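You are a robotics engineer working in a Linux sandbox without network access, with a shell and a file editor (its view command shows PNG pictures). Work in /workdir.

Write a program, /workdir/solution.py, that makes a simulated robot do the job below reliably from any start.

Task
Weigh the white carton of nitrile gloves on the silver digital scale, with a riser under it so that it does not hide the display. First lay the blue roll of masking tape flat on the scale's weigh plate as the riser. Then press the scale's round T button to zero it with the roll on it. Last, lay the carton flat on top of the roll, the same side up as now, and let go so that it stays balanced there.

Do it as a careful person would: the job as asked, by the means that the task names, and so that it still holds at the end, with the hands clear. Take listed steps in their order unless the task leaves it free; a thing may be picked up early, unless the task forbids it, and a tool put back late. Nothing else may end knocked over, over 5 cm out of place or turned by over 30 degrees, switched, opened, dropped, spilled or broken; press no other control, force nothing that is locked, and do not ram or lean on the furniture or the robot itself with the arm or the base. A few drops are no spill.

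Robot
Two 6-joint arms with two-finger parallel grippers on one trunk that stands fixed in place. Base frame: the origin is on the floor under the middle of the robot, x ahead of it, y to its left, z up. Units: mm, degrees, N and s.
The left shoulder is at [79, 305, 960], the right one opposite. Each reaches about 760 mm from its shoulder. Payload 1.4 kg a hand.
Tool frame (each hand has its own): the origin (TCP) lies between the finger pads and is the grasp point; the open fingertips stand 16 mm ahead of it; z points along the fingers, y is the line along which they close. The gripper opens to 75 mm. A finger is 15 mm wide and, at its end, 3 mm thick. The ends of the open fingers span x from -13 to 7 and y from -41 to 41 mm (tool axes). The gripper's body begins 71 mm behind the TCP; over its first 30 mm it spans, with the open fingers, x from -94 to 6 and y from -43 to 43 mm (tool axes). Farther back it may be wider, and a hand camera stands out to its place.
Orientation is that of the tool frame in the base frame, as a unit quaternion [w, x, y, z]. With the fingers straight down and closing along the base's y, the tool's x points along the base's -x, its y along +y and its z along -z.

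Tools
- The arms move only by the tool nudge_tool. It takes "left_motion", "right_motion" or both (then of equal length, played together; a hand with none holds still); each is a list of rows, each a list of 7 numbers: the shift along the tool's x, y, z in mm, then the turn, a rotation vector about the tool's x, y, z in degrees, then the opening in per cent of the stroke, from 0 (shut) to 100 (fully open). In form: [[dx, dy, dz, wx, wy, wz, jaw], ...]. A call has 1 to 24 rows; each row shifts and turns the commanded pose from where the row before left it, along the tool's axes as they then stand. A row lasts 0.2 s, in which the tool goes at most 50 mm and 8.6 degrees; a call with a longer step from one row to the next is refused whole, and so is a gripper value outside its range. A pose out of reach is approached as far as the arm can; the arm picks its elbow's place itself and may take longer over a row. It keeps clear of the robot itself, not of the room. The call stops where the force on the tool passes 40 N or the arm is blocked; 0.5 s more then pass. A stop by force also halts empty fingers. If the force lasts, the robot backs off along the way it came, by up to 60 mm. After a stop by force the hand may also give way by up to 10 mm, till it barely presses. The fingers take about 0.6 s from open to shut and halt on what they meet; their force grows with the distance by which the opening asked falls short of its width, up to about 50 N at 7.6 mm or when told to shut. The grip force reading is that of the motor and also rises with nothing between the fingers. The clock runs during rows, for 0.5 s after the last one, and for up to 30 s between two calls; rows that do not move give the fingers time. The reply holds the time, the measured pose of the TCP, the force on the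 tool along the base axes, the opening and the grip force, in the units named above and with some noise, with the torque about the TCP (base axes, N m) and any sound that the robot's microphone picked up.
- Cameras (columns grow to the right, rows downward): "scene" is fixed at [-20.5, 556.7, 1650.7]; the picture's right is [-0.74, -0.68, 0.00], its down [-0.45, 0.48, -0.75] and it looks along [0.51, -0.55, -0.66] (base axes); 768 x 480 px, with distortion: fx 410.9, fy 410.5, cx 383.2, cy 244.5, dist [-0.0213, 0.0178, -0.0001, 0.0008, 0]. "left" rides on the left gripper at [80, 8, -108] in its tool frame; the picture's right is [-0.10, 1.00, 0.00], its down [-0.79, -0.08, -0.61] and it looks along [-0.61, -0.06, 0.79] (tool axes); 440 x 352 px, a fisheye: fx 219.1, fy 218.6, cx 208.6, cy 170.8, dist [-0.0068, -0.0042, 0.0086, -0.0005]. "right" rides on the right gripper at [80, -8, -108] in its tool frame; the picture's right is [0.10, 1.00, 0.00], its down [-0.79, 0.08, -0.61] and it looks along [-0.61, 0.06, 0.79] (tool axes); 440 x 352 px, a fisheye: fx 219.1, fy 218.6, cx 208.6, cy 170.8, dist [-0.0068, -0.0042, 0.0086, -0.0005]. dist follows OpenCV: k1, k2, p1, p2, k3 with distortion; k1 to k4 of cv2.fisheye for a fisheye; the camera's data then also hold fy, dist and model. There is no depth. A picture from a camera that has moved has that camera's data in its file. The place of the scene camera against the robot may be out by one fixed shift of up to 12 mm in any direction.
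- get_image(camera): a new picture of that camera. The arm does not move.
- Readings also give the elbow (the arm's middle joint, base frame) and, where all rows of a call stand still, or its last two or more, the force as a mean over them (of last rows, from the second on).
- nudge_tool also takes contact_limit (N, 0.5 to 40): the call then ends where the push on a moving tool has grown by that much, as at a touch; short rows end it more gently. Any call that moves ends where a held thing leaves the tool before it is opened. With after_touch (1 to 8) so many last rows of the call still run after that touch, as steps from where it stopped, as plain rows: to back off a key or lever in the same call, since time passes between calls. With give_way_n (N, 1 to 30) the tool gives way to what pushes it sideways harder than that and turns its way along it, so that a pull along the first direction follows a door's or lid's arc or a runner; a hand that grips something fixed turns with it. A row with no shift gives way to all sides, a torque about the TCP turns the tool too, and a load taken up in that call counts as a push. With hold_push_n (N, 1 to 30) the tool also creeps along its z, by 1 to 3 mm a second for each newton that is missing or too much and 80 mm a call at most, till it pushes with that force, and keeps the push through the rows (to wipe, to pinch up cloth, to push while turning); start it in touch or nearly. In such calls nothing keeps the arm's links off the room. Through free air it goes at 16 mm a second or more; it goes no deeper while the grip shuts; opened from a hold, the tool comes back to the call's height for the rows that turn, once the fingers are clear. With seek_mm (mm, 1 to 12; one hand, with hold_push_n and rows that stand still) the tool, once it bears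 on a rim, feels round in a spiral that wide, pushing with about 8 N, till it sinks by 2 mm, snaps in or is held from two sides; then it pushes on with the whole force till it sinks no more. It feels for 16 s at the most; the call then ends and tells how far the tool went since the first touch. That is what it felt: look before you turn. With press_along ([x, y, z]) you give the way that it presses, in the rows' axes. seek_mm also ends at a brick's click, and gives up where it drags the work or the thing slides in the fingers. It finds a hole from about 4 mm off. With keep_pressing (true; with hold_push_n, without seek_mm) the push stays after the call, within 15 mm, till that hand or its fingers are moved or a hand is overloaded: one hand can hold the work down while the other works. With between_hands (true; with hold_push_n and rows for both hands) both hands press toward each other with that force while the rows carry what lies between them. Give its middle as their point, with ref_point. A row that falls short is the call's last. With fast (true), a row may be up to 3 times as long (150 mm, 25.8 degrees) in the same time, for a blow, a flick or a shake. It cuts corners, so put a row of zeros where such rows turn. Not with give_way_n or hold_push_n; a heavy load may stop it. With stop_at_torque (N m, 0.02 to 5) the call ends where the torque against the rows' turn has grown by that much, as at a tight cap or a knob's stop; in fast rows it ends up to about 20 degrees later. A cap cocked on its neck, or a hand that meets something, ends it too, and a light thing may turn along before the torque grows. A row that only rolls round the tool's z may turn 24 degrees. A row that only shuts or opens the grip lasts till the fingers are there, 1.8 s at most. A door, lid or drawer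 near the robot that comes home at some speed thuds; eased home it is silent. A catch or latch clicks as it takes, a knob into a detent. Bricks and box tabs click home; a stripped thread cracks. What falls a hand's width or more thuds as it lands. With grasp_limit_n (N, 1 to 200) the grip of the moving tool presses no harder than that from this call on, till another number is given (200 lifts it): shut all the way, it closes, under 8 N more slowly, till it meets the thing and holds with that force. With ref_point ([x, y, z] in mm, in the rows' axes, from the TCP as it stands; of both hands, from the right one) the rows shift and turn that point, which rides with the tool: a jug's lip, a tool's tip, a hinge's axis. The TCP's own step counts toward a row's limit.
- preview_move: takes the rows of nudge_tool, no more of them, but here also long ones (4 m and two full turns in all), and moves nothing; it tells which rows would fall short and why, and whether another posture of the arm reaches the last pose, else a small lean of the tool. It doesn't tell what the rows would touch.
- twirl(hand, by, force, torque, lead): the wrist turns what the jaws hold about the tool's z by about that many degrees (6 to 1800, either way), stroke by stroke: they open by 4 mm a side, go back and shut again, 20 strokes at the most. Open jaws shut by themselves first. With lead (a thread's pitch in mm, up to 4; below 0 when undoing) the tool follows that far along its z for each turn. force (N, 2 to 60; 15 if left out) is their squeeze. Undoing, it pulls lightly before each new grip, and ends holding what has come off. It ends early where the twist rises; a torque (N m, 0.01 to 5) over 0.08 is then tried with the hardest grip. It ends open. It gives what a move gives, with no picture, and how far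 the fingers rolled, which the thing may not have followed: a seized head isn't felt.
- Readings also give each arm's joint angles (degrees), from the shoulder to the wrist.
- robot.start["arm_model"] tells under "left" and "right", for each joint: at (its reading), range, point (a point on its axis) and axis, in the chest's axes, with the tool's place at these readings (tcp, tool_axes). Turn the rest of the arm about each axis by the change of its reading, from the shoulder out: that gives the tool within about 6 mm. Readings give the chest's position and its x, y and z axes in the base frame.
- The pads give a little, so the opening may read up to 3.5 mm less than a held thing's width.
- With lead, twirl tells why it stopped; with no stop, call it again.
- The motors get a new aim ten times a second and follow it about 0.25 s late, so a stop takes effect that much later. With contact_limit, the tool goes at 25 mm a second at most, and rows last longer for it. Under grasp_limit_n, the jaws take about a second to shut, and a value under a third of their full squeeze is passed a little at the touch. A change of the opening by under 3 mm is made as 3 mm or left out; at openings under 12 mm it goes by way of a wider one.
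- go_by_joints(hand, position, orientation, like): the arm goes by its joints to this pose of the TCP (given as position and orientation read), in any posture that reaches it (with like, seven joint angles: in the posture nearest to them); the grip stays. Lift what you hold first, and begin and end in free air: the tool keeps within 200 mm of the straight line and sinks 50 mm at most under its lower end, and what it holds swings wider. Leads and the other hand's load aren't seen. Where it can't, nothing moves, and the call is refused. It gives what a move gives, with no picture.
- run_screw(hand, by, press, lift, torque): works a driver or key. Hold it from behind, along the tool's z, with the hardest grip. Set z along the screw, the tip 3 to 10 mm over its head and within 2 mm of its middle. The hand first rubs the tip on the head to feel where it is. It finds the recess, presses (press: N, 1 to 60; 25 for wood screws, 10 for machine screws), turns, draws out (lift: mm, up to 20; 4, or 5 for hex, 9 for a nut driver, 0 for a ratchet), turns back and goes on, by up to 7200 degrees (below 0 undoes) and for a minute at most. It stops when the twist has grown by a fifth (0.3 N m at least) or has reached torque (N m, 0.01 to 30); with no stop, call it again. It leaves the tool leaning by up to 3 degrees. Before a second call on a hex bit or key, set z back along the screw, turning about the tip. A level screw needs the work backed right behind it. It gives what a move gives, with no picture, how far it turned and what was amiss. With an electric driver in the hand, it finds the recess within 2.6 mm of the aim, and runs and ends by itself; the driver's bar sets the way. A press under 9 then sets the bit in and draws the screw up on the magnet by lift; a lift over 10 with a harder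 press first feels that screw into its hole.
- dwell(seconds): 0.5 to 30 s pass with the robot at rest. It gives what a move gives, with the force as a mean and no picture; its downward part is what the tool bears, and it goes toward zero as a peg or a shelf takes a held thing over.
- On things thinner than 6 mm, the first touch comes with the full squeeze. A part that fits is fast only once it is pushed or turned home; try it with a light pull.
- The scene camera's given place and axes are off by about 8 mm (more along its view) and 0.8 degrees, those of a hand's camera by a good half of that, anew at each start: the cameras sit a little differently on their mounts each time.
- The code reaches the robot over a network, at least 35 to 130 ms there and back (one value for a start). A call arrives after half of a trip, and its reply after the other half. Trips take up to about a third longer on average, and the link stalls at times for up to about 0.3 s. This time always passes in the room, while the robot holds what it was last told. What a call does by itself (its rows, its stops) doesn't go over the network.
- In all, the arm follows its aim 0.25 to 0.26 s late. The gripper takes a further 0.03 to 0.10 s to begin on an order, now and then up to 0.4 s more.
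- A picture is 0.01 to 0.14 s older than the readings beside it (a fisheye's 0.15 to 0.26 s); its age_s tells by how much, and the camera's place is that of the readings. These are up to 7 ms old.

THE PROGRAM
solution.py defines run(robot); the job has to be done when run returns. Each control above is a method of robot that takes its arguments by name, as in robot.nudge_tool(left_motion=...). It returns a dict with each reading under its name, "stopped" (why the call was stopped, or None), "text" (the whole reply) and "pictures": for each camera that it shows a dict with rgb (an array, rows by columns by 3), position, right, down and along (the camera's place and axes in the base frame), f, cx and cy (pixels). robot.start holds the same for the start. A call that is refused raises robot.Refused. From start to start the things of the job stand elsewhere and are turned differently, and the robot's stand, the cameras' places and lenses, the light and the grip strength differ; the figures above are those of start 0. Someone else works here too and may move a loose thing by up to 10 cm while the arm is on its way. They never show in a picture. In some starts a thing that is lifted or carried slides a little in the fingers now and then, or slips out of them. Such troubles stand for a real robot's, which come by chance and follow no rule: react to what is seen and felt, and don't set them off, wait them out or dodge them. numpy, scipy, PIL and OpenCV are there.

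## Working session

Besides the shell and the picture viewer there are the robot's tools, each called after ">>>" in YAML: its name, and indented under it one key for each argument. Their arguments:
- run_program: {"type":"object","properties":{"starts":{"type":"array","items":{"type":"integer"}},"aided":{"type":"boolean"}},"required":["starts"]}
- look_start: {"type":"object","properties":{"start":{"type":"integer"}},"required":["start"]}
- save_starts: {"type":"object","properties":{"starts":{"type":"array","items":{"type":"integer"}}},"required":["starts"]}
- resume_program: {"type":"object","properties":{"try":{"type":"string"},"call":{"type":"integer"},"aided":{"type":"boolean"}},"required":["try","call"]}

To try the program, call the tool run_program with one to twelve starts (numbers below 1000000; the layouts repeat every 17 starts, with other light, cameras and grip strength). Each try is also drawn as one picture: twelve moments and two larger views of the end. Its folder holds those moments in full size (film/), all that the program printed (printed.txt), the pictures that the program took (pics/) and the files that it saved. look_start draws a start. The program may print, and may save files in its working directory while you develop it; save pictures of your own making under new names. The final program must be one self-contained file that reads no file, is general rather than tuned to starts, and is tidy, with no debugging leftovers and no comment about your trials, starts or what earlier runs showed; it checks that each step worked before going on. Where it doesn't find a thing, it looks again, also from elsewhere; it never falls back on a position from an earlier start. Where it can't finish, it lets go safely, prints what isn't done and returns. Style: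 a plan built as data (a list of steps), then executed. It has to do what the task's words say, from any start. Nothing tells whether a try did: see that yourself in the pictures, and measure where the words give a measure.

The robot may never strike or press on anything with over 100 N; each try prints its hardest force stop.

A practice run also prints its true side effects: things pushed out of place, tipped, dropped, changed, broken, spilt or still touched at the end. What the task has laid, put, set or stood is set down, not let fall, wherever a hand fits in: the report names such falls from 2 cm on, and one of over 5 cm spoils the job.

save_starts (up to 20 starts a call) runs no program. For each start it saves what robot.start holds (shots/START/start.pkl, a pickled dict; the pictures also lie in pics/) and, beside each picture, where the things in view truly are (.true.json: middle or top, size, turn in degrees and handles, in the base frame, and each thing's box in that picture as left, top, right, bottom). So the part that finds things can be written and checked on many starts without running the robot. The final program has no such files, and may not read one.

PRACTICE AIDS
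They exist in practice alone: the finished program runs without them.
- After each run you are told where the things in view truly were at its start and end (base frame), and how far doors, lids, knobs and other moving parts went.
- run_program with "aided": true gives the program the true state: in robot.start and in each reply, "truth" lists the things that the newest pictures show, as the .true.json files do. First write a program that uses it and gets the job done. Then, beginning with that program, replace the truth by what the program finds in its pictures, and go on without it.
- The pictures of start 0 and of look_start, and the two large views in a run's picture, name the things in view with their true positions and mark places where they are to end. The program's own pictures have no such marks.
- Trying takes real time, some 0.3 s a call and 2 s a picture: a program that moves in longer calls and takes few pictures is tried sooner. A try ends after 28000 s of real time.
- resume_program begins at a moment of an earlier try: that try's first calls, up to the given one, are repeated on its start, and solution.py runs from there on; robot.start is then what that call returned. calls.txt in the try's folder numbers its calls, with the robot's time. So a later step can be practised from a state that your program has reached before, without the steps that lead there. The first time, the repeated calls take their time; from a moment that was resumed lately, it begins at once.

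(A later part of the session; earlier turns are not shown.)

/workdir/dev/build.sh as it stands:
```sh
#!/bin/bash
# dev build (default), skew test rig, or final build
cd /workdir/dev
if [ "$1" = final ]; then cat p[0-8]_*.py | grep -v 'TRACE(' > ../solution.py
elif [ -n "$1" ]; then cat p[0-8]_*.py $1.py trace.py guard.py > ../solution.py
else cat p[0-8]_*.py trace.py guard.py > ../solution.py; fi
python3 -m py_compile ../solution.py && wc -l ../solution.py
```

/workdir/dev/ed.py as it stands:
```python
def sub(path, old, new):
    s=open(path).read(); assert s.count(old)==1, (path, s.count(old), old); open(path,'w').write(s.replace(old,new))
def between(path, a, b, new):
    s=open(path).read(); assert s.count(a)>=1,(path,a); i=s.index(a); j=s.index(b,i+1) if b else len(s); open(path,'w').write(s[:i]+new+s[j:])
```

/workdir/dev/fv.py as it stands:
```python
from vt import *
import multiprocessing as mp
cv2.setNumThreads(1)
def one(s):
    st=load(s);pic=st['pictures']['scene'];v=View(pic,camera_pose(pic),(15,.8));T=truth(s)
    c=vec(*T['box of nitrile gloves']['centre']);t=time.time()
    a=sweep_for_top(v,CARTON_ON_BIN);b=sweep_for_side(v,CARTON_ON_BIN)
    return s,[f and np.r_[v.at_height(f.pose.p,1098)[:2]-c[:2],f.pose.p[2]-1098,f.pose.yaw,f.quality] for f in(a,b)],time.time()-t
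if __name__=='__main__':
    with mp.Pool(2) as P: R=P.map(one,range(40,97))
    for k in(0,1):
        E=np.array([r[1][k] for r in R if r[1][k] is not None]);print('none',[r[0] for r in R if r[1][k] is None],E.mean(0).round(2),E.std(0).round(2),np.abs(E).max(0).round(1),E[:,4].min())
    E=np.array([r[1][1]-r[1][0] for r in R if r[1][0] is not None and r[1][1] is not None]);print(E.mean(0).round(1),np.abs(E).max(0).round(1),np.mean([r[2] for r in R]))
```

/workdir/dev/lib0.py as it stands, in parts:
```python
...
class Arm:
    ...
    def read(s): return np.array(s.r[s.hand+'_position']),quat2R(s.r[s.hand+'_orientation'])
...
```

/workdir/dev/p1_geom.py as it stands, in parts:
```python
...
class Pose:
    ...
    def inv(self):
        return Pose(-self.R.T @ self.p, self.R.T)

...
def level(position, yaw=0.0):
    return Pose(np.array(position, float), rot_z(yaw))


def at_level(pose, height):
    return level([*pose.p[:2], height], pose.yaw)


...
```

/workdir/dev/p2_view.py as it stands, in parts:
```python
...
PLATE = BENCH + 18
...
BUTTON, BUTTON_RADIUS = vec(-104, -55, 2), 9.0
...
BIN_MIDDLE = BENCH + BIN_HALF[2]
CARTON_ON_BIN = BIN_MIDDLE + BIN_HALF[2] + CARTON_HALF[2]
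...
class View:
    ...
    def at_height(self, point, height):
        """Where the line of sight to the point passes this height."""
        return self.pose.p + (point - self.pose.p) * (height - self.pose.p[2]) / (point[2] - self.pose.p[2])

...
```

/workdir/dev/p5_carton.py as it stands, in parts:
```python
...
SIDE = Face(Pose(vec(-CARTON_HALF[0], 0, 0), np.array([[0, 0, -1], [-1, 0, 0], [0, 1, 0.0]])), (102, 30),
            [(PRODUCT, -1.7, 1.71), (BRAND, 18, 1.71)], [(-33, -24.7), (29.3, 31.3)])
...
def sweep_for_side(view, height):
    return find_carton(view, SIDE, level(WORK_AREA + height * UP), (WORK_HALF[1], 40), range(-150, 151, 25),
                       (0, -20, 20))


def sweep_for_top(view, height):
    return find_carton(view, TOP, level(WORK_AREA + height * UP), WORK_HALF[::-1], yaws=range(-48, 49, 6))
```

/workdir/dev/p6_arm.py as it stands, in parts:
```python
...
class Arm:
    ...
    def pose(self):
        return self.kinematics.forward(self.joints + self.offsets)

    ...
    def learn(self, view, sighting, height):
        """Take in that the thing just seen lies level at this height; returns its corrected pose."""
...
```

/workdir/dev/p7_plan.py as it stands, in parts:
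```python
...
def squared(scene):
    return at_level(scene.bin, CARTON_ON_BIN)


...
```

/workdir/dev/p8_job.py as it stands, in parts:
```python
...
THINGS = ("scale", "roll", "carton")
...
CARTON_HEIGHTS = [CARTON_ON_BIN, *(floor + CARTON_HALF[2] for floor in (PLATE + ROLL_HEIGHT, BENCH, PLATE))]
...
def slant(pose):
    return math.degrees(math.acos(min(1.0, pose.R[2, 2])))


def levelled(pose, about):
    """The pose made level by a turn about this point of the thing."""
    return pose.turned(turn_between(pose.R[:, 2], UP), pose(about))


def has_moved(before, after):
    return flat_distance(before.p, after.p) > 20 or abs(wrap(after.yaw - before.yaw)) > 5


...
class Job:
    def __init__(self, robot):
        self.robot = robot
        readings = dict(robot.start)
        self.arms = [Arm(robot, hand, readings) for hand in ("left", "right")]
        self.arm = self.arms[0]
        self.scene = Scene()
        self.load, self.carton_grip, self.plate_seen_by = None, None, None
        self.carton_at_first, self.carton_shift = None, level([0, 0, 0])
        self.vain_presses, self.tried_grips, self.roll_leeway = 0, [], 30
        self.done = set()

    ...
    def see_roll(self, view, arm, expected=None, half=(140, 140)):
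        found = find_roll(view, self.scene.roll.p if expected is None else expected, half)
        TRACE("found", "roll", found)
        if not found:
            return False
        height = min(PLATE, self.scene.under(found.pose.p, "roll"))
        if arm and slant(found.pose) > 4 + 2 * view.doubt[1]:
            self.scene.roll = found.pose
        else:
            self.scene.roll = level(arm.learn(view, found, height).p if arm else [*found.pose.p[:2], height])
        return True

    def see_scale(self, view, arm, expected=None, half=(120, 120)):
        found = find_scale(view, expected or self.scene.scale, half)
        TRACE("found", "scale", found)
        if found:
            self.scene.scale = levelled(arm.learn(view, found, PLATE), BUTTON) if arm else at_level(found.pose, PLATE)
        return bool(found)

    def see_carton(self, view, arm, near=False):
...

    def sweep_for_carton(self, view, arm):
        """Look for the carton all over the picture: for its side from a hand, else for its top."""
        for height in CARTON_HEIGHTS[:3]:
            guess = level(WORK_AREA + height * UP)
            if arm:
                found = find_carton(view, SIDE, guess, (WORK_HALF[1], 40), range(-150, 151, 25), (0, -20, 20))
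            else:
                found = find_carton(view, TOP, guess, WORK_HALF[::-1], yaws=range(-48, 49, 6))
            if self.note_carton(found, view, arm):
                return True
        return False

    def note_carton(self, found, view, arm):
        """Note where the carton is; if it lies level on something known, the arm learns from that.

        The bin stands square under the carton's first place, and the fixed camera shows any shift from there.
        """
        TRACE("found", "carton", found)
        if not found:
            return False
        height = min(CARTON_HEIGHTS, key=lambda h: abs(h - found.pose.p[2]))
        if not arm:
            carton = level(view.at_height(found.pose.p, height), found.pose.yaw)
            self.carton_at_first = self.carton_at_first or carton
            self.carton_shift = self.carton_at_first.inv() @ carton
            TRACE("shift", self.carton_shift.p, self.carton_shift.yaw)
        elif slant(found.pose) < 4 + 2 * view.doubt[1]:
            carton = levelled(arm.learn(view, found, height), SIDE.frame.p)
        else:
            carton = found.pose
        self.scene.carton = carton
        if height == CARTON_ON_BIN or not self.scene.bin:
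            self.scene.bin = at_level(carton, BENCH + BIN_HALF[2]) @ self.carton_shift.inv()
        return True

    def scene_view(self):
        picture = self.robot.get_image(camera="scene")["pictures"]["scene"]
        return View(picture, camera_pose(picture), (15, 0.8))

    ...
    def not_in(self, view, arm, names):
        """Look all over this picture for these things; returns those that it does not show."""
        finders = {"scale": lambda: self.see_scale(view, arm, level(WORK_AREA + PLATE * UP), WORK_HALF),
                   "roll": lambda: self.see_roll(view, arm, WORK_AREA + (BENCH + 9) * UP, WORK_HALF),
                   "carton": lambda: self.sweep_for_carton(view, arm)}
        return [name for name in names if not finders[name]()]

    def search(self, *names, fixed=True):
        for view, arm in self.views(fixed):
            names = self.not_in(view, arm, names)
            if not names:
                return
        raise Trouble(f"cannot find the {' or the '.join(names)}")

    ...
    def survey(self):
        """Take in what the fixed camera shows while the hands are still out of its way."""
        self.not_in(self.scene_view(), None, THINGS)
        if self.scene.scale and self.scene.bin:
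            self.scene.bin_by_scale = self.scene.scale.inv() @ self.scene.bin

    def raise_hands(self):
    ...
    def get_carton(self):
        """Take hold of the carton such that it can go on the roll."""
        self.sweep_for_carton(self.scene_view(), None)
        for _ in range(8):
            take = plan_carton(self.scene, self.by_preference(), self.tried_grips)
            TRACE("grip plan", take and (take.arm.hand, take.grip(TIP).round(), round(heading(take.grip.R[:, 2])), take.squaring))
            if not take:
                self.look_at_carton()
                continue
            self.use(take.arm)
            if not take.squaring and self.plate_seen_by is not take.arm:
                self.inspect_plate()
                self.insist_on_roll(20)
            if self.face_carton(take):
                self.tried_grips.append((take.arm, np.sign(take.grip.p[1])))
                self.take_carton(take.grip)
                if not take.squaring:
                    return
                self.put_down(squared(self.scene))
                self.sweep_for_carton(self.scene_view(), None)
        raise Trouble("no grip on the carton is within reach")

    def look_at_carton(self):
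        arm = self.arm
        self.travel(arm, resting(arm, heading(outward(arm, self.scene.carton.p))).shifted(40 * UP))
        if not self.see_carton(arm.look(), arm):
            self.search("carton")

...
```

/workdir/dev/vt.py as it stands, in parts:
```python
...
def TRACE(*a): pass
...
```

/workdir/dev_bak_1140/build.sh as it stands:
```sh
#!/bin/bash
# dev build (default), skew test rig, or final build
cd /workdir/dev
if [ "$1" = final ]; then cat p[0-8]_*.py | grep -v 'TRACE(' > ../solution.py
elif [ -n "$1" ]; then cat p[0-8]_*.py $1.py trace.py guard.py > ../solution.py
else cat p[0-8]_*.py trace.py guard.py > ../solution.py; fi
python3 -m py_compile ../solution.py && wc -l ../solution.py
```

```bash
cd /workdir/dev; cat > e2.py <<'EOF'
from ed import *
P='p8_job.py'
sub(P,'''        self.carton_at_first, self.carton_shift = None, level([0, 0, 0])
''','''        self.carton_shift = level([0, 0, 0])
''')
sub(P,'''def has_moved(before, after):''','''def carton_height(carton):
    return min(CARTON_HEIGHTS, key=lambda height: abs(height - carton.p[2]))


def has_moved(before, after):''')
sub(P,'''            self.scene.roll = level(arm.learn(view, found, height).p if arm else [*found.pose.p[:2], height])
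''','''            self.scene.roll = level(arm.learn(view, found, height).p if arm else view.at_height(found.pose.p, height))
''')
sub(P,'''        if found:
            self.scene.scale = levelled(arm.learn(view, found, PLATE), BUTTON) if arm else at_level(found.pose, PLATE)
        return bool(found)
''','''        if found and arm:
            self.scene.scale = levelled(arm.learn(view, found, PLATE), BUTTON)
        elif found:
            self.scene.scale = self.scene.fixed_scale = level(view.at_height(found.pose.p, PLATE), found.pose.yaw)
        return bool(found)
''')
between(P,'    def sweep_for_carton(self, view, arm):','    def scene_view(self):','''    def sweep_for_carton(self, view, arm):
        if not arm:
            return self.track_carton(view)
        return any(self.note_carton(sweep_for_side(view, height), view, arm) for height in CARTON_HEIGHTS[:3])

    def note_carton(self, found, view, arm):
        """Note where a hand sees the carton; if that lies level on something known, the arm learns from it."""
        TRACE("found", "carton", found)
        if not found:
            return False
        carton, height = found.pose, carton_height(found.pose)
        if slant(carton) < 4 + 2 * view.doubt[1]:
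            carton = levelled(arm.learn(view, found, height), SIDE.frame.p)
        self.scene.carton = carton
        if height == CARTON_ON_BIN or not self.scene.bin:
            self.scene.bin = at_level(carton, BIN_MIDDLE) @ self.carton_shift.inv()
        return True

    def track_carton(self, view):
        """See with the fixed camera how far the carton has shifted from its first place, square on the bin."""
        scene, was = self.scene, self.carton_shift
        found = sweep_for_top(view, CARTON_ON_BIN) or sweep_for_side(view, CARTON_ON_BIN)
        TRACE("found", "carton", found)
        if not found or carton_height(found.pose) != CARTON_ON_BIN:
            return False
        carton = level(view.at_height(found.pose.p, CARTON_ON_BIN), found.pose.yaw)
        scene.fixed_bin = scene.fixed_bin or at_level(carton, BIN_MIDDLE)
        scene.bin = scene.bin or scene.fixed_bin
        self.carton_shift = at_level(scene.fixed_bin, CARTON_ON_BIN).inv() @ carton
        TRACE("shift", self.carton_shift.p, self.carton_shift.yaw)
        if not scene.carton or has_moved(was, self.carton_shift):
            scene.carton = squared(scene) @ self.carton_shift
        return True

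''')
sub(P,'''        self.not_in(self.scene_view(), None, THINGS)
        if self.scene.scale and self.scene.bin:
            self.scene.bin_by_scale = self.scene.scale.inv() @ self.scene.bin
''','''        self.not_in(self.scene_view(), None, THINGS)
''')
s=open(P).read()
s=s.replace('self.sweep_for_carton(self.scene_view(), None)','self.track_carton(self.scene_view())')
s=s.replace('self.search("carton")','self.search("carton", fixed=False)')
open(P,'w').write(s)
EOF
python3 e2.py; grep -n "track_carton\|search(" p8_job.py; cat vt.py; ./build.sh; time timeout 400 python3 fv.py
```

```text
121:            return self.track_carton(view)
137:    def track_carton(self, view):
174:    def search(self, *names, fixed=True):
186:                self.search(name, fixed=failures == 1)
311:            self.search(*missing)
445:        self.track_carton(self.scene_view())
462:                self.track_carton(self.scene_view())
469:            self.search("carton", fixed=False)
477:            self.track_carton(self.scene_view())
479:                self.search("carton", fixed=False)
563:            self.search("carton", fixed=False)
"""vision test helpers"""
import pickle,glob,sys,time
src=''.join(open(f).read() for f in sorted(glob.glob('/workdir/dev/p[1-7]_*.py')))
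exec(compile(src,'parts','exec'))
from mont import mont
from kin import load,truth
def logs(pat):
    out=[]
    for f in sorted(glob.glob(f'/workdir/runs/{pat}/log.pkl')):
        for r in pickle.load(open(f,'rb')): r['run']=f.split('/')[-2];out.append(r)
    return out
def hand_of(r):
    h=r['cam'];st=r['state'];o=st[h+'_orientation'];return Pose(vec(*st[h+'_position']),Rotation.from_quat([*o[1:],o[0]]).as_matrix())
def view_of(r,mask=True):
    pic=r['pictures'][r['cam']]
    if r['cam']=='scene': return View(pic,camera_pose(pic),(18,1))
    v=View(pic,camera_pose(pic),(12,3.5));H=hand_of(r);w=r['state'][r['cam']+'_gripper_width']
    if mask:
        for side in(-1,1): v.hide(H(finger(np.vstack([FINGER_BACK,FINGER_PAD,[[7,0,16],[7,0,-65]]]),side,w)),7)
        v.clear[245:]=0
    return v
def tr(r): return {t['name']:t for t in r['truth']}
def scenes():
    return [dict(cam='scene',run=str(s),tag='start',pictures=load(s)['pictures'],truth=list(truth(s).values())) for s in range(57)]
def overlay(r,v,lines,k=2):
    im=cv2.resize(r['pictures'][r['cam']]['rgb'],None,fx=k,fy=k,interpolation=cv2.INTER_CUBIC)
    for L in lines:
        for u in (v.project(L)+.5)*k-.5: cv2.circle(im,tuple(int(x) for x in np.round(np.clip(u,-999,9999))),1,(255,0,0),-1)
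    cv2.putText(im,r['run']+' '+r['tag'],(5,20),0,.6,(255,255,0),2)
    return im
def TRACE(*a): pass
def looks(run):
    return pickle.load(open(f'/workdir/runs/{run}/views.pkl','rb'))
def view_at(L):
    v=View(L['picture'],Pose(*L['pose']),L['doubt']);v.clear=np.float32(L['clear']);return v
def shown(L,lines=(),k=2,tag='',flip=True,g=0.8):
    v=view_at(L);im=(255*(np.asarray(L['picture']['rgb'])/255.)**g).astype('uint8')
    im=cv2.resize(im,None,fx=k,fy=k,interpolation=cv2.INTER_CUBIC)
    for P in lines:
        for u in (v.project(P)+.5)*k-.5: cv2.circle(im,tuple(int(x) for x in np.round(np.clip(u,-999,9999))),1,(255,0,0),-1)
    if flip: im=np.ascontiguousarray(im[::-1,::-1])
    cv2.putText(im,tag,(5,20),0,.6,(255,255,0),2)
    return im
import re
def found_idx(run,what='found carton'):
    out=[];cur=None
    for l in open(f'/workdir/runs/{run}/trace.txt'):
        m=re.match(r'  look #(\d+)',l)
        if m: cur=int(m[1])
        elif l.startswith(' t'): cur=None
        elif what in l and cur is not None:
            n=re.findall(r'-?[\d.]+',l)
            out.append((cur,Pose(vec(*map(float,n[:3])),rot(list(map(float,n[3:6])))) if len(n)>5 else None))
    return out
def up(L,lines=(),k=1.2,tag='',crop=None):
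    im=shown(L,lines,k=k,flip=False);R=Pose(*L['pose']).R
    d=-R[2,:2];n=int(np.round(np.degrees(np.arctan2(d[0],d[1]))/90))%4
    im=np.rot90(im,-n if n%2==0 else n+2)
    if crop: h,w=im.shape[:2];im=im[int(crop[1]*h):int(crop[3]*h),int(crop[0]*w):int(crop[2]*w)]
    im=np.ascontiguousarray(im);cv2.putText(im,tag,(5,20),0,.6,(255,255,0),2);return im
def box_lines(pose,half,sp=6):
    C=box_corners(half);return [pose(polyline([a,b],sp)) for i,a in enumerate(C) for b in C[:i] if (a!=b).sum()==1]
1841 ../solution.py
none [62, 96] [ 0.06 -0.67  1.69 -0.23  0.91] [14.23 15.38  7.91  0.51  0.04] [42.5 39.3 21.   1.3  1. ] 0.7812426090240479
none [42, 93] [ 1.08 -1.81 -8.33 -0.04  0.93] [13.61 15.92 11.37  0.48  0.02] [40.8 35.6 32.   1.   1. ] 0.8753198385238647
[  2.   -0.  -10.6   0.2   0. ] [ 3.8  3.7 30.6  1.1  0.2] 2.019054312455027
real	1m5.194s
user	1m43.183s
sys	0m11.778s
```

```bash
cd /workdir/dev; (timeout 280 python3 pt.py 1 frames > /tmp/pt1.txt 2>&1 &) ; timeout 280 python3 pt.py 0 moved > /tmp/pt0.txt 2>&1; cat /tmp/pt1.txt /tmp/pt0.txt; timeout 250 python3 mock.py 1 | tail -8
```

```text
2 (5,12,0)l+d75b24s20t0[0] (14,7,0)l+d75b24s20t0[0] (5,4,0)l+d75b24s20t0[0] (-11,-2,0)l+d75b24s20t0[0] (1,-4,0)l+d75b24s20t0[0] (0,-4,0)l+d75b24s20t0[0] (-41,-28,0)l+d75b24s20t0[0]
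6 (3,3,0)l+d75b24s20t0[0] (-6,31,0)l+d75b24s20t0[0] (-8,-25,0)l+d65b24s20t0[0] (-18,-10,0)l+d75b24s20t0[0] (-1,1,0)l+d75b24s20t0[0] (9,13,0)l+d75b24s20t0[0] (11,-8,0)l+d65b24s15t0[0]
9 (14,-0,0)r+d75b24s15t0[0] (1,4,0)r+d75b24s15t0[0] (3,-7,0)r+d75b24s15t0[0] (-25,4,0)r+d75b24s15t0[0] (-12,11,0)r+d75b24s10t0[0] (-5,-22,0)r+d75b24s15t0[0] (12,3,0)r+d75b24s20t0[0]
11 (13,10,0)r+d75b24s15t10[0] (7,7,0)r-d75b24s15t-5[1] (-1,-4,0)r+d75b24s15t10[0] (-2,0,0)r+d75b24s15t10[0] (-10,13,0)r+d75b24s15t10[0] (18,6,0)r+d65b24s15t5[0] (26,-2,0)r-d75b24s20t0[0]
13 (-3,13,0)l+d75b24s20t0[0] (-11,7,0)l+d75b24s20t0[0] (23,-23,0)l+d35b24s20t0[0] (38,-15,0)r-d75b24s20t0[0] (-13,-8,0)l+d75b24s20t0[0] (-6,4,0)l+d75b24s20t0[0] (-5,-14,0)l+d75b24s20t0[0]
14 (-16,22,0)r+d75b24s15t0[0] (8,-6,0)r+d75b24s10t0[0] (4,-17,0)r+d75b24s10t0[0] (-16,-14,0)r+d75b24s10t0[0] (-18,2,0)r+d75b24s15t0[0] (13,-4,0)r+d75b24s15t0[0] (11,10,0)r+d75b24s10t0[0]
15 (-9,-2,0)l+d65b24s20t0[0] (-0,3,0)l+d55b24s20t0[0] (-9,-18,0)l+d45b24s20t0[0] (7,2,0)l+d45b24s20t0[0] (13,-17,0)r+d75b24s10t0[0] (-23,3,0)l+d75b24s20t0[0] (14,-41,0)r+d75b24s10t0[0]
16 (17,3,0)r-d35b19s10t-5[3] (27,30,0)r-d35b19s10t-5[3] (-10,-0,0)r-d75b24s15t-10[2] (-15,-4,0)r-d65b19s25t-20[5] (-4,-8,0)r-d35b19s10t-5[3] (-7,-3,0)r-d65b19s25t-20[3] (-4,11,0)r-d35b19s10t-5[4]
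0 (0,-0,-0)l+d75b24s20t0[0] (-44,14,25)l+d75b24s25t0[0] (10,10,3)l+d75b24s20t0[0] (39,14,-30)l+d45b24s10t0[0] (32,-21,14)r-d75b24s20SQ[3] (-29,16,2)l+d75b24s20t0[0] (-18,-3,-28)l+d35b19s20t0[0]
1 (-0,0,0)l+d75b24s20t0[0] (10,-5,30)r-d45b24s15SQ[2] (43,8,9)l+d75b24s35t0[0] (17,-5,-22)l+d45b19s20t0[0] (20,1,-11)l+d55b24s20t0[0] (-1,17,26)l+d75b24s20t0[0] (-13,3,-11)l+d65b24s20t0[0]
2 (0,-0,-0)l+d75b24s20t0[0] (35,-12,7)r-d75b24s20SQ[2] (-37,15,17)l+d75b24s20t0[0] (-23,17,-26)l+d75b24s20t0[0] (-15,-15,-3)r-d75b24s20SQ[2] (27,-12,-27)r-d75b24s25SQ[2] (-9,-13,-25)r-d75b24s20SQ[2]
3 (0,-0,0)l+d75b24s20t0[0] (-27,19,-8)l+d75b24s20t0[0] (-36,6,26)l+d75b24s25t0[0] (-5,20,-0)l+d75b24s20t0[0] (-7,5,30)l+d75b24s30t0[0] (40,-2,15)l+d65b19s30t0[0] (-0,1,17)l+d75b24s20t0[0]
4 (-0,0,0)l+d75b24s20t0[0] (39,-17,14)r-d75b24s10SQ[2] (38,21,-29)l+d35b24s15t0[0] (33,21,27)l+d75b24s30t0[0] (-32,21,23)l+d75b24s30t0[0] (29,-1,-16)l+d45b24s20t0[0] (27,19,-14)l+d75b24s20t0[0]
5 (0,-0,0)l+d75b24s20t0[0] (-41,10,7)l+d75b24s20t0[0] (-42,10,-29)l+d55b24s20t0[0] (23,1,26)l+d75b19s30t0[0] (-39,15,-26)l+d75b24s20t0[0] (-14,-3,28)r-d35b24s5t5[1] (6,-11,-15)r-d35b24s15t0[1]
6 (0,-0,-0)l+d75b24s20t0[0] (-19,4,3)l+d75b24s20t0[0] (28,3,-13)l+d35b24s5t-5[0] (-8,14,8)l+d75b24s20t0[0] (41,-6,3)r-d35b24s20t0[0] (8,15,-21)l+d35b24s10t0[0] (-8,18,-27)l+d35b24s10t0[0]
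7 (0,-0,0)l+d75b24s20t0[0] (-44,-6,-25)l+d35b19s20t0[0] (14,-10,12)r-d35b24s10t0[1] (40,-16,22)r-d35b24s10t0[1] (-40,-5,-4)l+d55b19s20t0[0] (-1,21,17)l+d75b24s20t0[0] (-17,-10,22)r-d35b24s0t5[1]
8 (0,0,-0)l+d75b24s20t0[0] (45,-8,-19)l+d35b19s20t0[0] (34,14,10)l+d75b24s35t0[0] (41,19,15)l+d75b24s35t0[0] (32,-11,-22)r-d65b24s25SQ[2] (15,9,-20)l+d75b24s20t0[0] (-9,18,4)l+d75b24s20t0[0]
9 (0,-0,0)r+d75b24s15t0[0] (2,-18,29)r-d35b24s0t5[1] (6,-22,16)r-d35b24s15t-5[1] (43,4,-11)r+d75b24s20t5[0] (-28,8,-18)r+d65b24s15t0[0] (7,4,28)r+d75b24s30t15[0] (-38,-0,15)r+d75b24s15t0[0]
10 (-0,-0,-0)l+d75b24s20t0[0] (20,-18,-6)r-d65b24s20SQ[2] (34,-1,25)l+d75b19s30t0[0] (24,18,-22)l+d65b24s10t0[0] (-38,-19,22)r-d75b19s0SQ[1] (12,-0,-20)l+d45b24s20t0[0] (16,-8,13)r-d45b24s10SQ[2]
11 (-0,0,0)r+d75b24s15t10[0] (-37,3,-18)r+d35b24s10t0[0] (28,-0,29)r+d75b19s35t25[1] (-29,20,18)l+d75b24s30t0[0] (-2,14,6)r+d75b24s15t10[0] (14,18,-26)FAIL[1] (30,-5,-10)r-d55b24s15t0[0]
12 (0,0,-0)l+d75b24s20t0[0] (-7,17,-25)l+d75b24s20t0[0] (19,13,18)l+d75b24s20t0[0] (-16,13,-16)l+d75b24s20t0[0] (-12,-4,2)l+d75b19s20t0[0] (-35,-4,-30)l+d35b19s20t0[0] (22,15,-22)l+d75b24s20t0[0]
13 (0,0,0)l+d75b24s20t0[0] (31,-3,29)r-d35b24s0t5[1] (43,0,15)l+d55b19s25t0[0] (37,-1,22)l+d75b19s35t0[0] (18,-9,16)r-d55b24s15t-5[0] (6,-18,-7)r-d75b24s15t-10[1] (-38,-1,-4)l+d75b19s20t0[0]
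14 (-0,0,-0)r+d75b24s15t0[0] (39,8,19)r+d55b24s25t5[0] (36,4,-28)r+d45b24s15t0[0] (19,3,20)r+d75b24s20t5[0] (3,14,30)r+d65b24s30t10[0] (-13,-14,-6)r-d75b24s20SQ[2] (23,-3,5)r+d65b19s20t5[0]
15 (-0,0,-0)l+d55b24s20t0[0] (-28,16,4)l+d75b24s20t0[0] (-1,18,-25)r+d65b24s5t-5[0] (18,-8,-19)r-d75b24s20t-10[0] (16,-6,-10)r-d65b24s15t-5[0] (40,-13,1)r-d35b24s20t0[0] (-43,-15,23)r-d55b24s10t0[0]
16 (0,0,-0)r-d35b19s10t-5[3] (5,-21,13)r-d35b19s10t-5[1] (20,6,7)r+d65b24s20SQ[1] (-38,-11,4)r-d35b19s10t-5[2] (-10,22,25)l+d65b24s45t0[0] (-31,4,12)l+d55b24s30t0[0] (-33,-8,13)r-d35b19s10t-5[2]
While trying to lay the roll on the weigh plate: cannot find the roll.
This has not worked yet: lay the roll on the weigh plate.
While trying to lay the roll on the weigh plate: cannot find the roll.
This has not worked yet: lay the roll on the weigh plate.
While trying to lay the roll on the weigh plate: cannot find the roll.
This has not worked yet: lay the roll on the weigh plate.
Not done: lay the roll on the weigh plate; zero the scale with its T button; lay the carton on the roll; take the hands clear.
MOCK done 1 280 calls 25.6s
```

```bash
cd /workdir/runs; ls; grep -H "grip plan" 02[0-5]*/trace.txt | cut -c1-150
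```

```text
002_start0
003_start2
004_start14
004_start16
004_start3
004_start4
004_start6
004_start8
007_start11
008_start16
009_start16
010_start0
010_start1
010_start5
011_start1
012_start1
013_start1
014_start1
015_start1
016_start0
016_start1
016_start5
017_start0
017_start5
018_start1
019_start17
019_start18
019_start22
020_start17
020_start19
020_start20
020_start21
020_start23
020_start24
021_start25
021_start26
021_start27
021_start28
021_start31
021_start33
022_start19
022_start27
022_start28
022_start29
022_start30
022_start32
023_start34
023_start36
023_start38
023_start41
024_start40
024_start45
024_start47
024_start50
024_start51
024_start53
025_start57
025_start58
025_start59
025_start60
025_start61
025_start62
025_start63
025_start64
025_start65
025_start66
025_start67
025_start68
020_start17/trace.txt:   grip plan left [2.46 97.11 0]
020_start19/trace.txt:   grip plan left [2.46 97.11 0]
020_start19/trace.txt:   grip plan right [-1.33 92.37 0]
020_start19/trace.txt:   grip plan right [-10.54 93.67 0]
020_start20/trace.txt:   grip plan left [2.46 97.11 0]
020_start21/trace.txt:   grip plan left [2.46 97.11 0]
020_start23/trace.txt:   grip plan left [-8.64 96.05 0]
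020_start24/trace.txt:   grip plan left [2.46 97.11 0]
021_start25/trace.txt:   grip plan left [2.46 96.61 0]
021_start26/trace.txt:   grip plan right [-9.64 94.4 0]
021_start28/trace.txt:   grip plan right [-11.33 91.87 0]
021_start28/trace.txt:   grip plan right [2.46 -96.61 0]
021_start31/trace.txt:   grip plan right [-9.64 94.4 0]
021_start33/trace.txt:   grip plan right [-10.54 -93.17 0]
022_start19/trace.txt:   grip plan ('left', array([14., 84.,  0.]), -20, False)
022_start27/trace.txt:   grip plan ('left', array([14., 84.,  0.]), -20, False)
022_start28/trace.txt:   grip plan ('right', array([14., 84.,  0.]), -5, False)
022_start29/trace.txt:   grip plan ('left', array([14., 84.,  0.]), -20, False)
022_start30/trace.txt:   grip plan ('left', array([ 4., 84.,  0.]), -20, False)
022_start32/trace.txt:   grip plan ('left', array([-16.,  84.,   0.]), -20, False)
022_start32/trace.txt:   grip plan ('right', array([ 14., -84.,   0.]), 15, False)
022_start32/trace.txt:   grip plan ('right', array([ 14., -84.,   0.]), 20, False)
023_start34/trace.txt:   grip plan ('right', array([14., 88.,  0.]), -20, True)
023_start34/trace.txt:   grip plan None
023_start34/trace.txt:   grip plan None
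023_start34/trace.txt:   grip plan None
023_start34/trace.txt:   grip plan None
023_start34/trace.txt:   grip plan None
023_start34/trace.txt:   grip plan None
023_start34/trace.txt:   grip plan None
023_start34/trace.txt:   grip plan None
023_start34/trace.txt:   grip plan None
023_start34/trace.txt:   grip plan None
023_start34/trace.txt:   grip plan None
023_start34/trace.txt:   grip plan None
023_start34/trace.txt:   grip plan None
023_start34/trace.txt:   grip plan None
023_start34/trace.txt:   grip plan None
023_start34/trace.txt:   grip plan None
023_start34/trace.txt:   grip plan None
023_start34/trace.txt:   grip plan None
023_start34/trace.txt:   grip plan None
023_start34/trace.txt:   grip plan None
023_start34/trace.txt:   grip plan None
023_start34/trace.txt:   grip plan None
023_start34/trace.txt:   grip plan None
023_start34/trace.txt:   grip plan None
023_start34/trace.txt:   grip plan None
023_start34/trace.txt:   grip plan None
023_start34/trace.txt:   grip plan None
023_start34/trace.txt:   grip plan None
023_start34/trace.txt:   grip plan None
023_start34/trace.txt:   grip plan None
023_start34/trace.txt:   grip plan None
023_start34/trace.txt:   grip plan None
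023_start34/trace.txt:   grip plan None
023_start34/trace.txt:   grip plan None
023_start34/trace.txt:   grip plan None
023_start34/trace.txt:   grip plan None
023_start34/trace.txt:   grip plan None
023_start34/trace.txt:   grip plan None
023_start34/trace.txt:   grip plan None
023_start36/trace.txt:   grip plan ('right', array([ 14., -84.,   0.]), 25, True)
023_start36/trace.txt:   grip plan ('right', array([14., 88.,  0.]), -15, False)
023_start36/trace.txt:   grip plan ('left', array([14., 88.,  0.]), -20, False)
023_start36/trace.txt:   grip plan ('left', array([14., 88.,  0.]), -20, False)
023_start38/trace.txt:   grip plan ('right', array([  4., -84.,   0.]), 15, True)
023_start38/trace.txt:   grip plan ('right', array([14., 84.,  0.]), -10, False)
023_start41/trace.txt:   grip plan ('right', array([-26., -84.,   0.]), 25, False)
024_start40/trace.txt:   grip plan ('left', array([-26.,  84.,   0.]), -30, False)
024_start45/trace.txt:   grip plan ('right', array([-16., -84.,   0.]), 15, False)
024_start47/trace.txt:   grip plan ('right', array([ 14., -84.,   0.]), 20, False)
024_start50/trace.txt:   grip plan ('right', array([14., 84.,  0.]), -20, True)
024_start50/trace.txt:   grip plan ('right', array([  4., -88.,   0.]), 0, False)
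024_start51/trace.txt:   grip plan ('right', array([-26., -84.,   0.]), 20, False)
024_start51/trace.txt:   grip plan ('right', array([ 14., -84.,   0.]), 20, True)
024_start51/trace.txt:   grip plan ('left', array([14., 84.,  0.]), -20, False)
024_start53/trace.txt:   grip plan ('right', array([ 14., -84.,   0.]), 30, True)
024_start53/trace.txt:   grip plan ('right', array([14., 84.,  0.]), -10, False)
025_start57/trace.txt:   grip plan ('left', array([-6., 84.,  0.]), -20, False)
025_start57/trace.txt:   grip plan ('left', array([-16.,  84.,   0.]), -20, False)
025_start58/trace.txt:   grip plan ('left', array([14., 84.,  0.]), -20, False)
025_start59/trace.txt:   grip plan ('left', array([14., 84.,  0.]), -20, False)
025_start60/trace.txt:   grip plan ('right', array([14., 84.,  0.]), -15, False)
025_start61/trace.txt:   grip plan ('left', array([14., 84.,  0.]), -20, False)
025_start62/trace.txt:   grip plan None
025_start62/trace.txt:   grip plan None
025_start62/trace.txt:   grip plan None
025_start62/trace.txt:   grip plan None
025_start62/trace.txt:   grip plan None
025_start62/trace.txt:   grip plan None
025_start62/trace.txt:   grip plan None
025_start62/trace.txt:   grip plan None
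025_start62/trace.txt:   grip plan None
025_start62/trace.txt:   grip plan None
025_start62/trace.txt:   grip plan None
025_start62/trace.txt:   grip plan None
025_start62/trace.txt:   grip plan None
025_start62/trace.txt:   grip plan None
025_start62/trace.txt:   grip plan None
025_start62/trace.txt:   grip plan None
025_start62/trace.txt:   grip plan None
025_start62/trace.txt:   grip plan None
025_start62/trace.txt:   grip plan None
025_start62/trace.txt:   grip plan None
025_start62/trace.txt:   grip plan None
025_start62/trace.txt:   grip plan None
025_start62/trace.txt:   grip plan None
025_start62/trace.txt:   grip plan None
025_start62/trace.txt:   grip plan None
025_start62/trace.txt:   grip plan None
025_start62/trace.txt:   grip plan None
025_start62/trace.txt:   grip plan None
025_start62/trace.txt:   grip plan None
025_start62/trace.txt:   grip plan None
025_start62/trace.txt:   grip plan None
025_start62/trace.txt:   grip plan None
025_start62/trace.txt:   grip plan None
025_start62/trace.txt:   grip plan None
025_start62/trace.txt:   grip plan None
025_start62/trace.txt:   grip plan None
025_start62/trace.txt:   grip plan None
025_start62/trace.txt:   grip plan None
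025_start62/trace.txt:   grip plan None
025_start62/trace.txt:   grip plan None
025_start63/trace.txt:   grip plan ('left', array([14., 84.,  0.]), -20, False)
025_start64/trace.txt:   grip plan ('left', array([14., 84.,  0.]), -20, False)
025_start64/trace.txt:   grip plan ('left', array([ 4., 84.,  0.]), -20, False)
025_start65/trace.txt:   grip plan ('right', array([14., 84.,  0.]), -15, False)
025_start66/trace.txt:   grip plan ('right', array([ 14., -84.,   0.]), 20, False)
025_start66/trace.txt:   grip plan ('right', array([ 4., 88.,  0.]), -15, False)
025_start67/trace.txt:   grip plan ('right', array([ -6., -84.,   0.]), 15, False)
025_start67/trace.txt:   grip plan ('right', array([-26., -84.,   0.]), 5, False)
025_start67/trace.txt:   grip plan ('right', array([ -6., -88.,   0.]), 15, False)
025_start68/trace.txt:   grip plan ('left', array([14., 84.,  0.]), -20, False)
```

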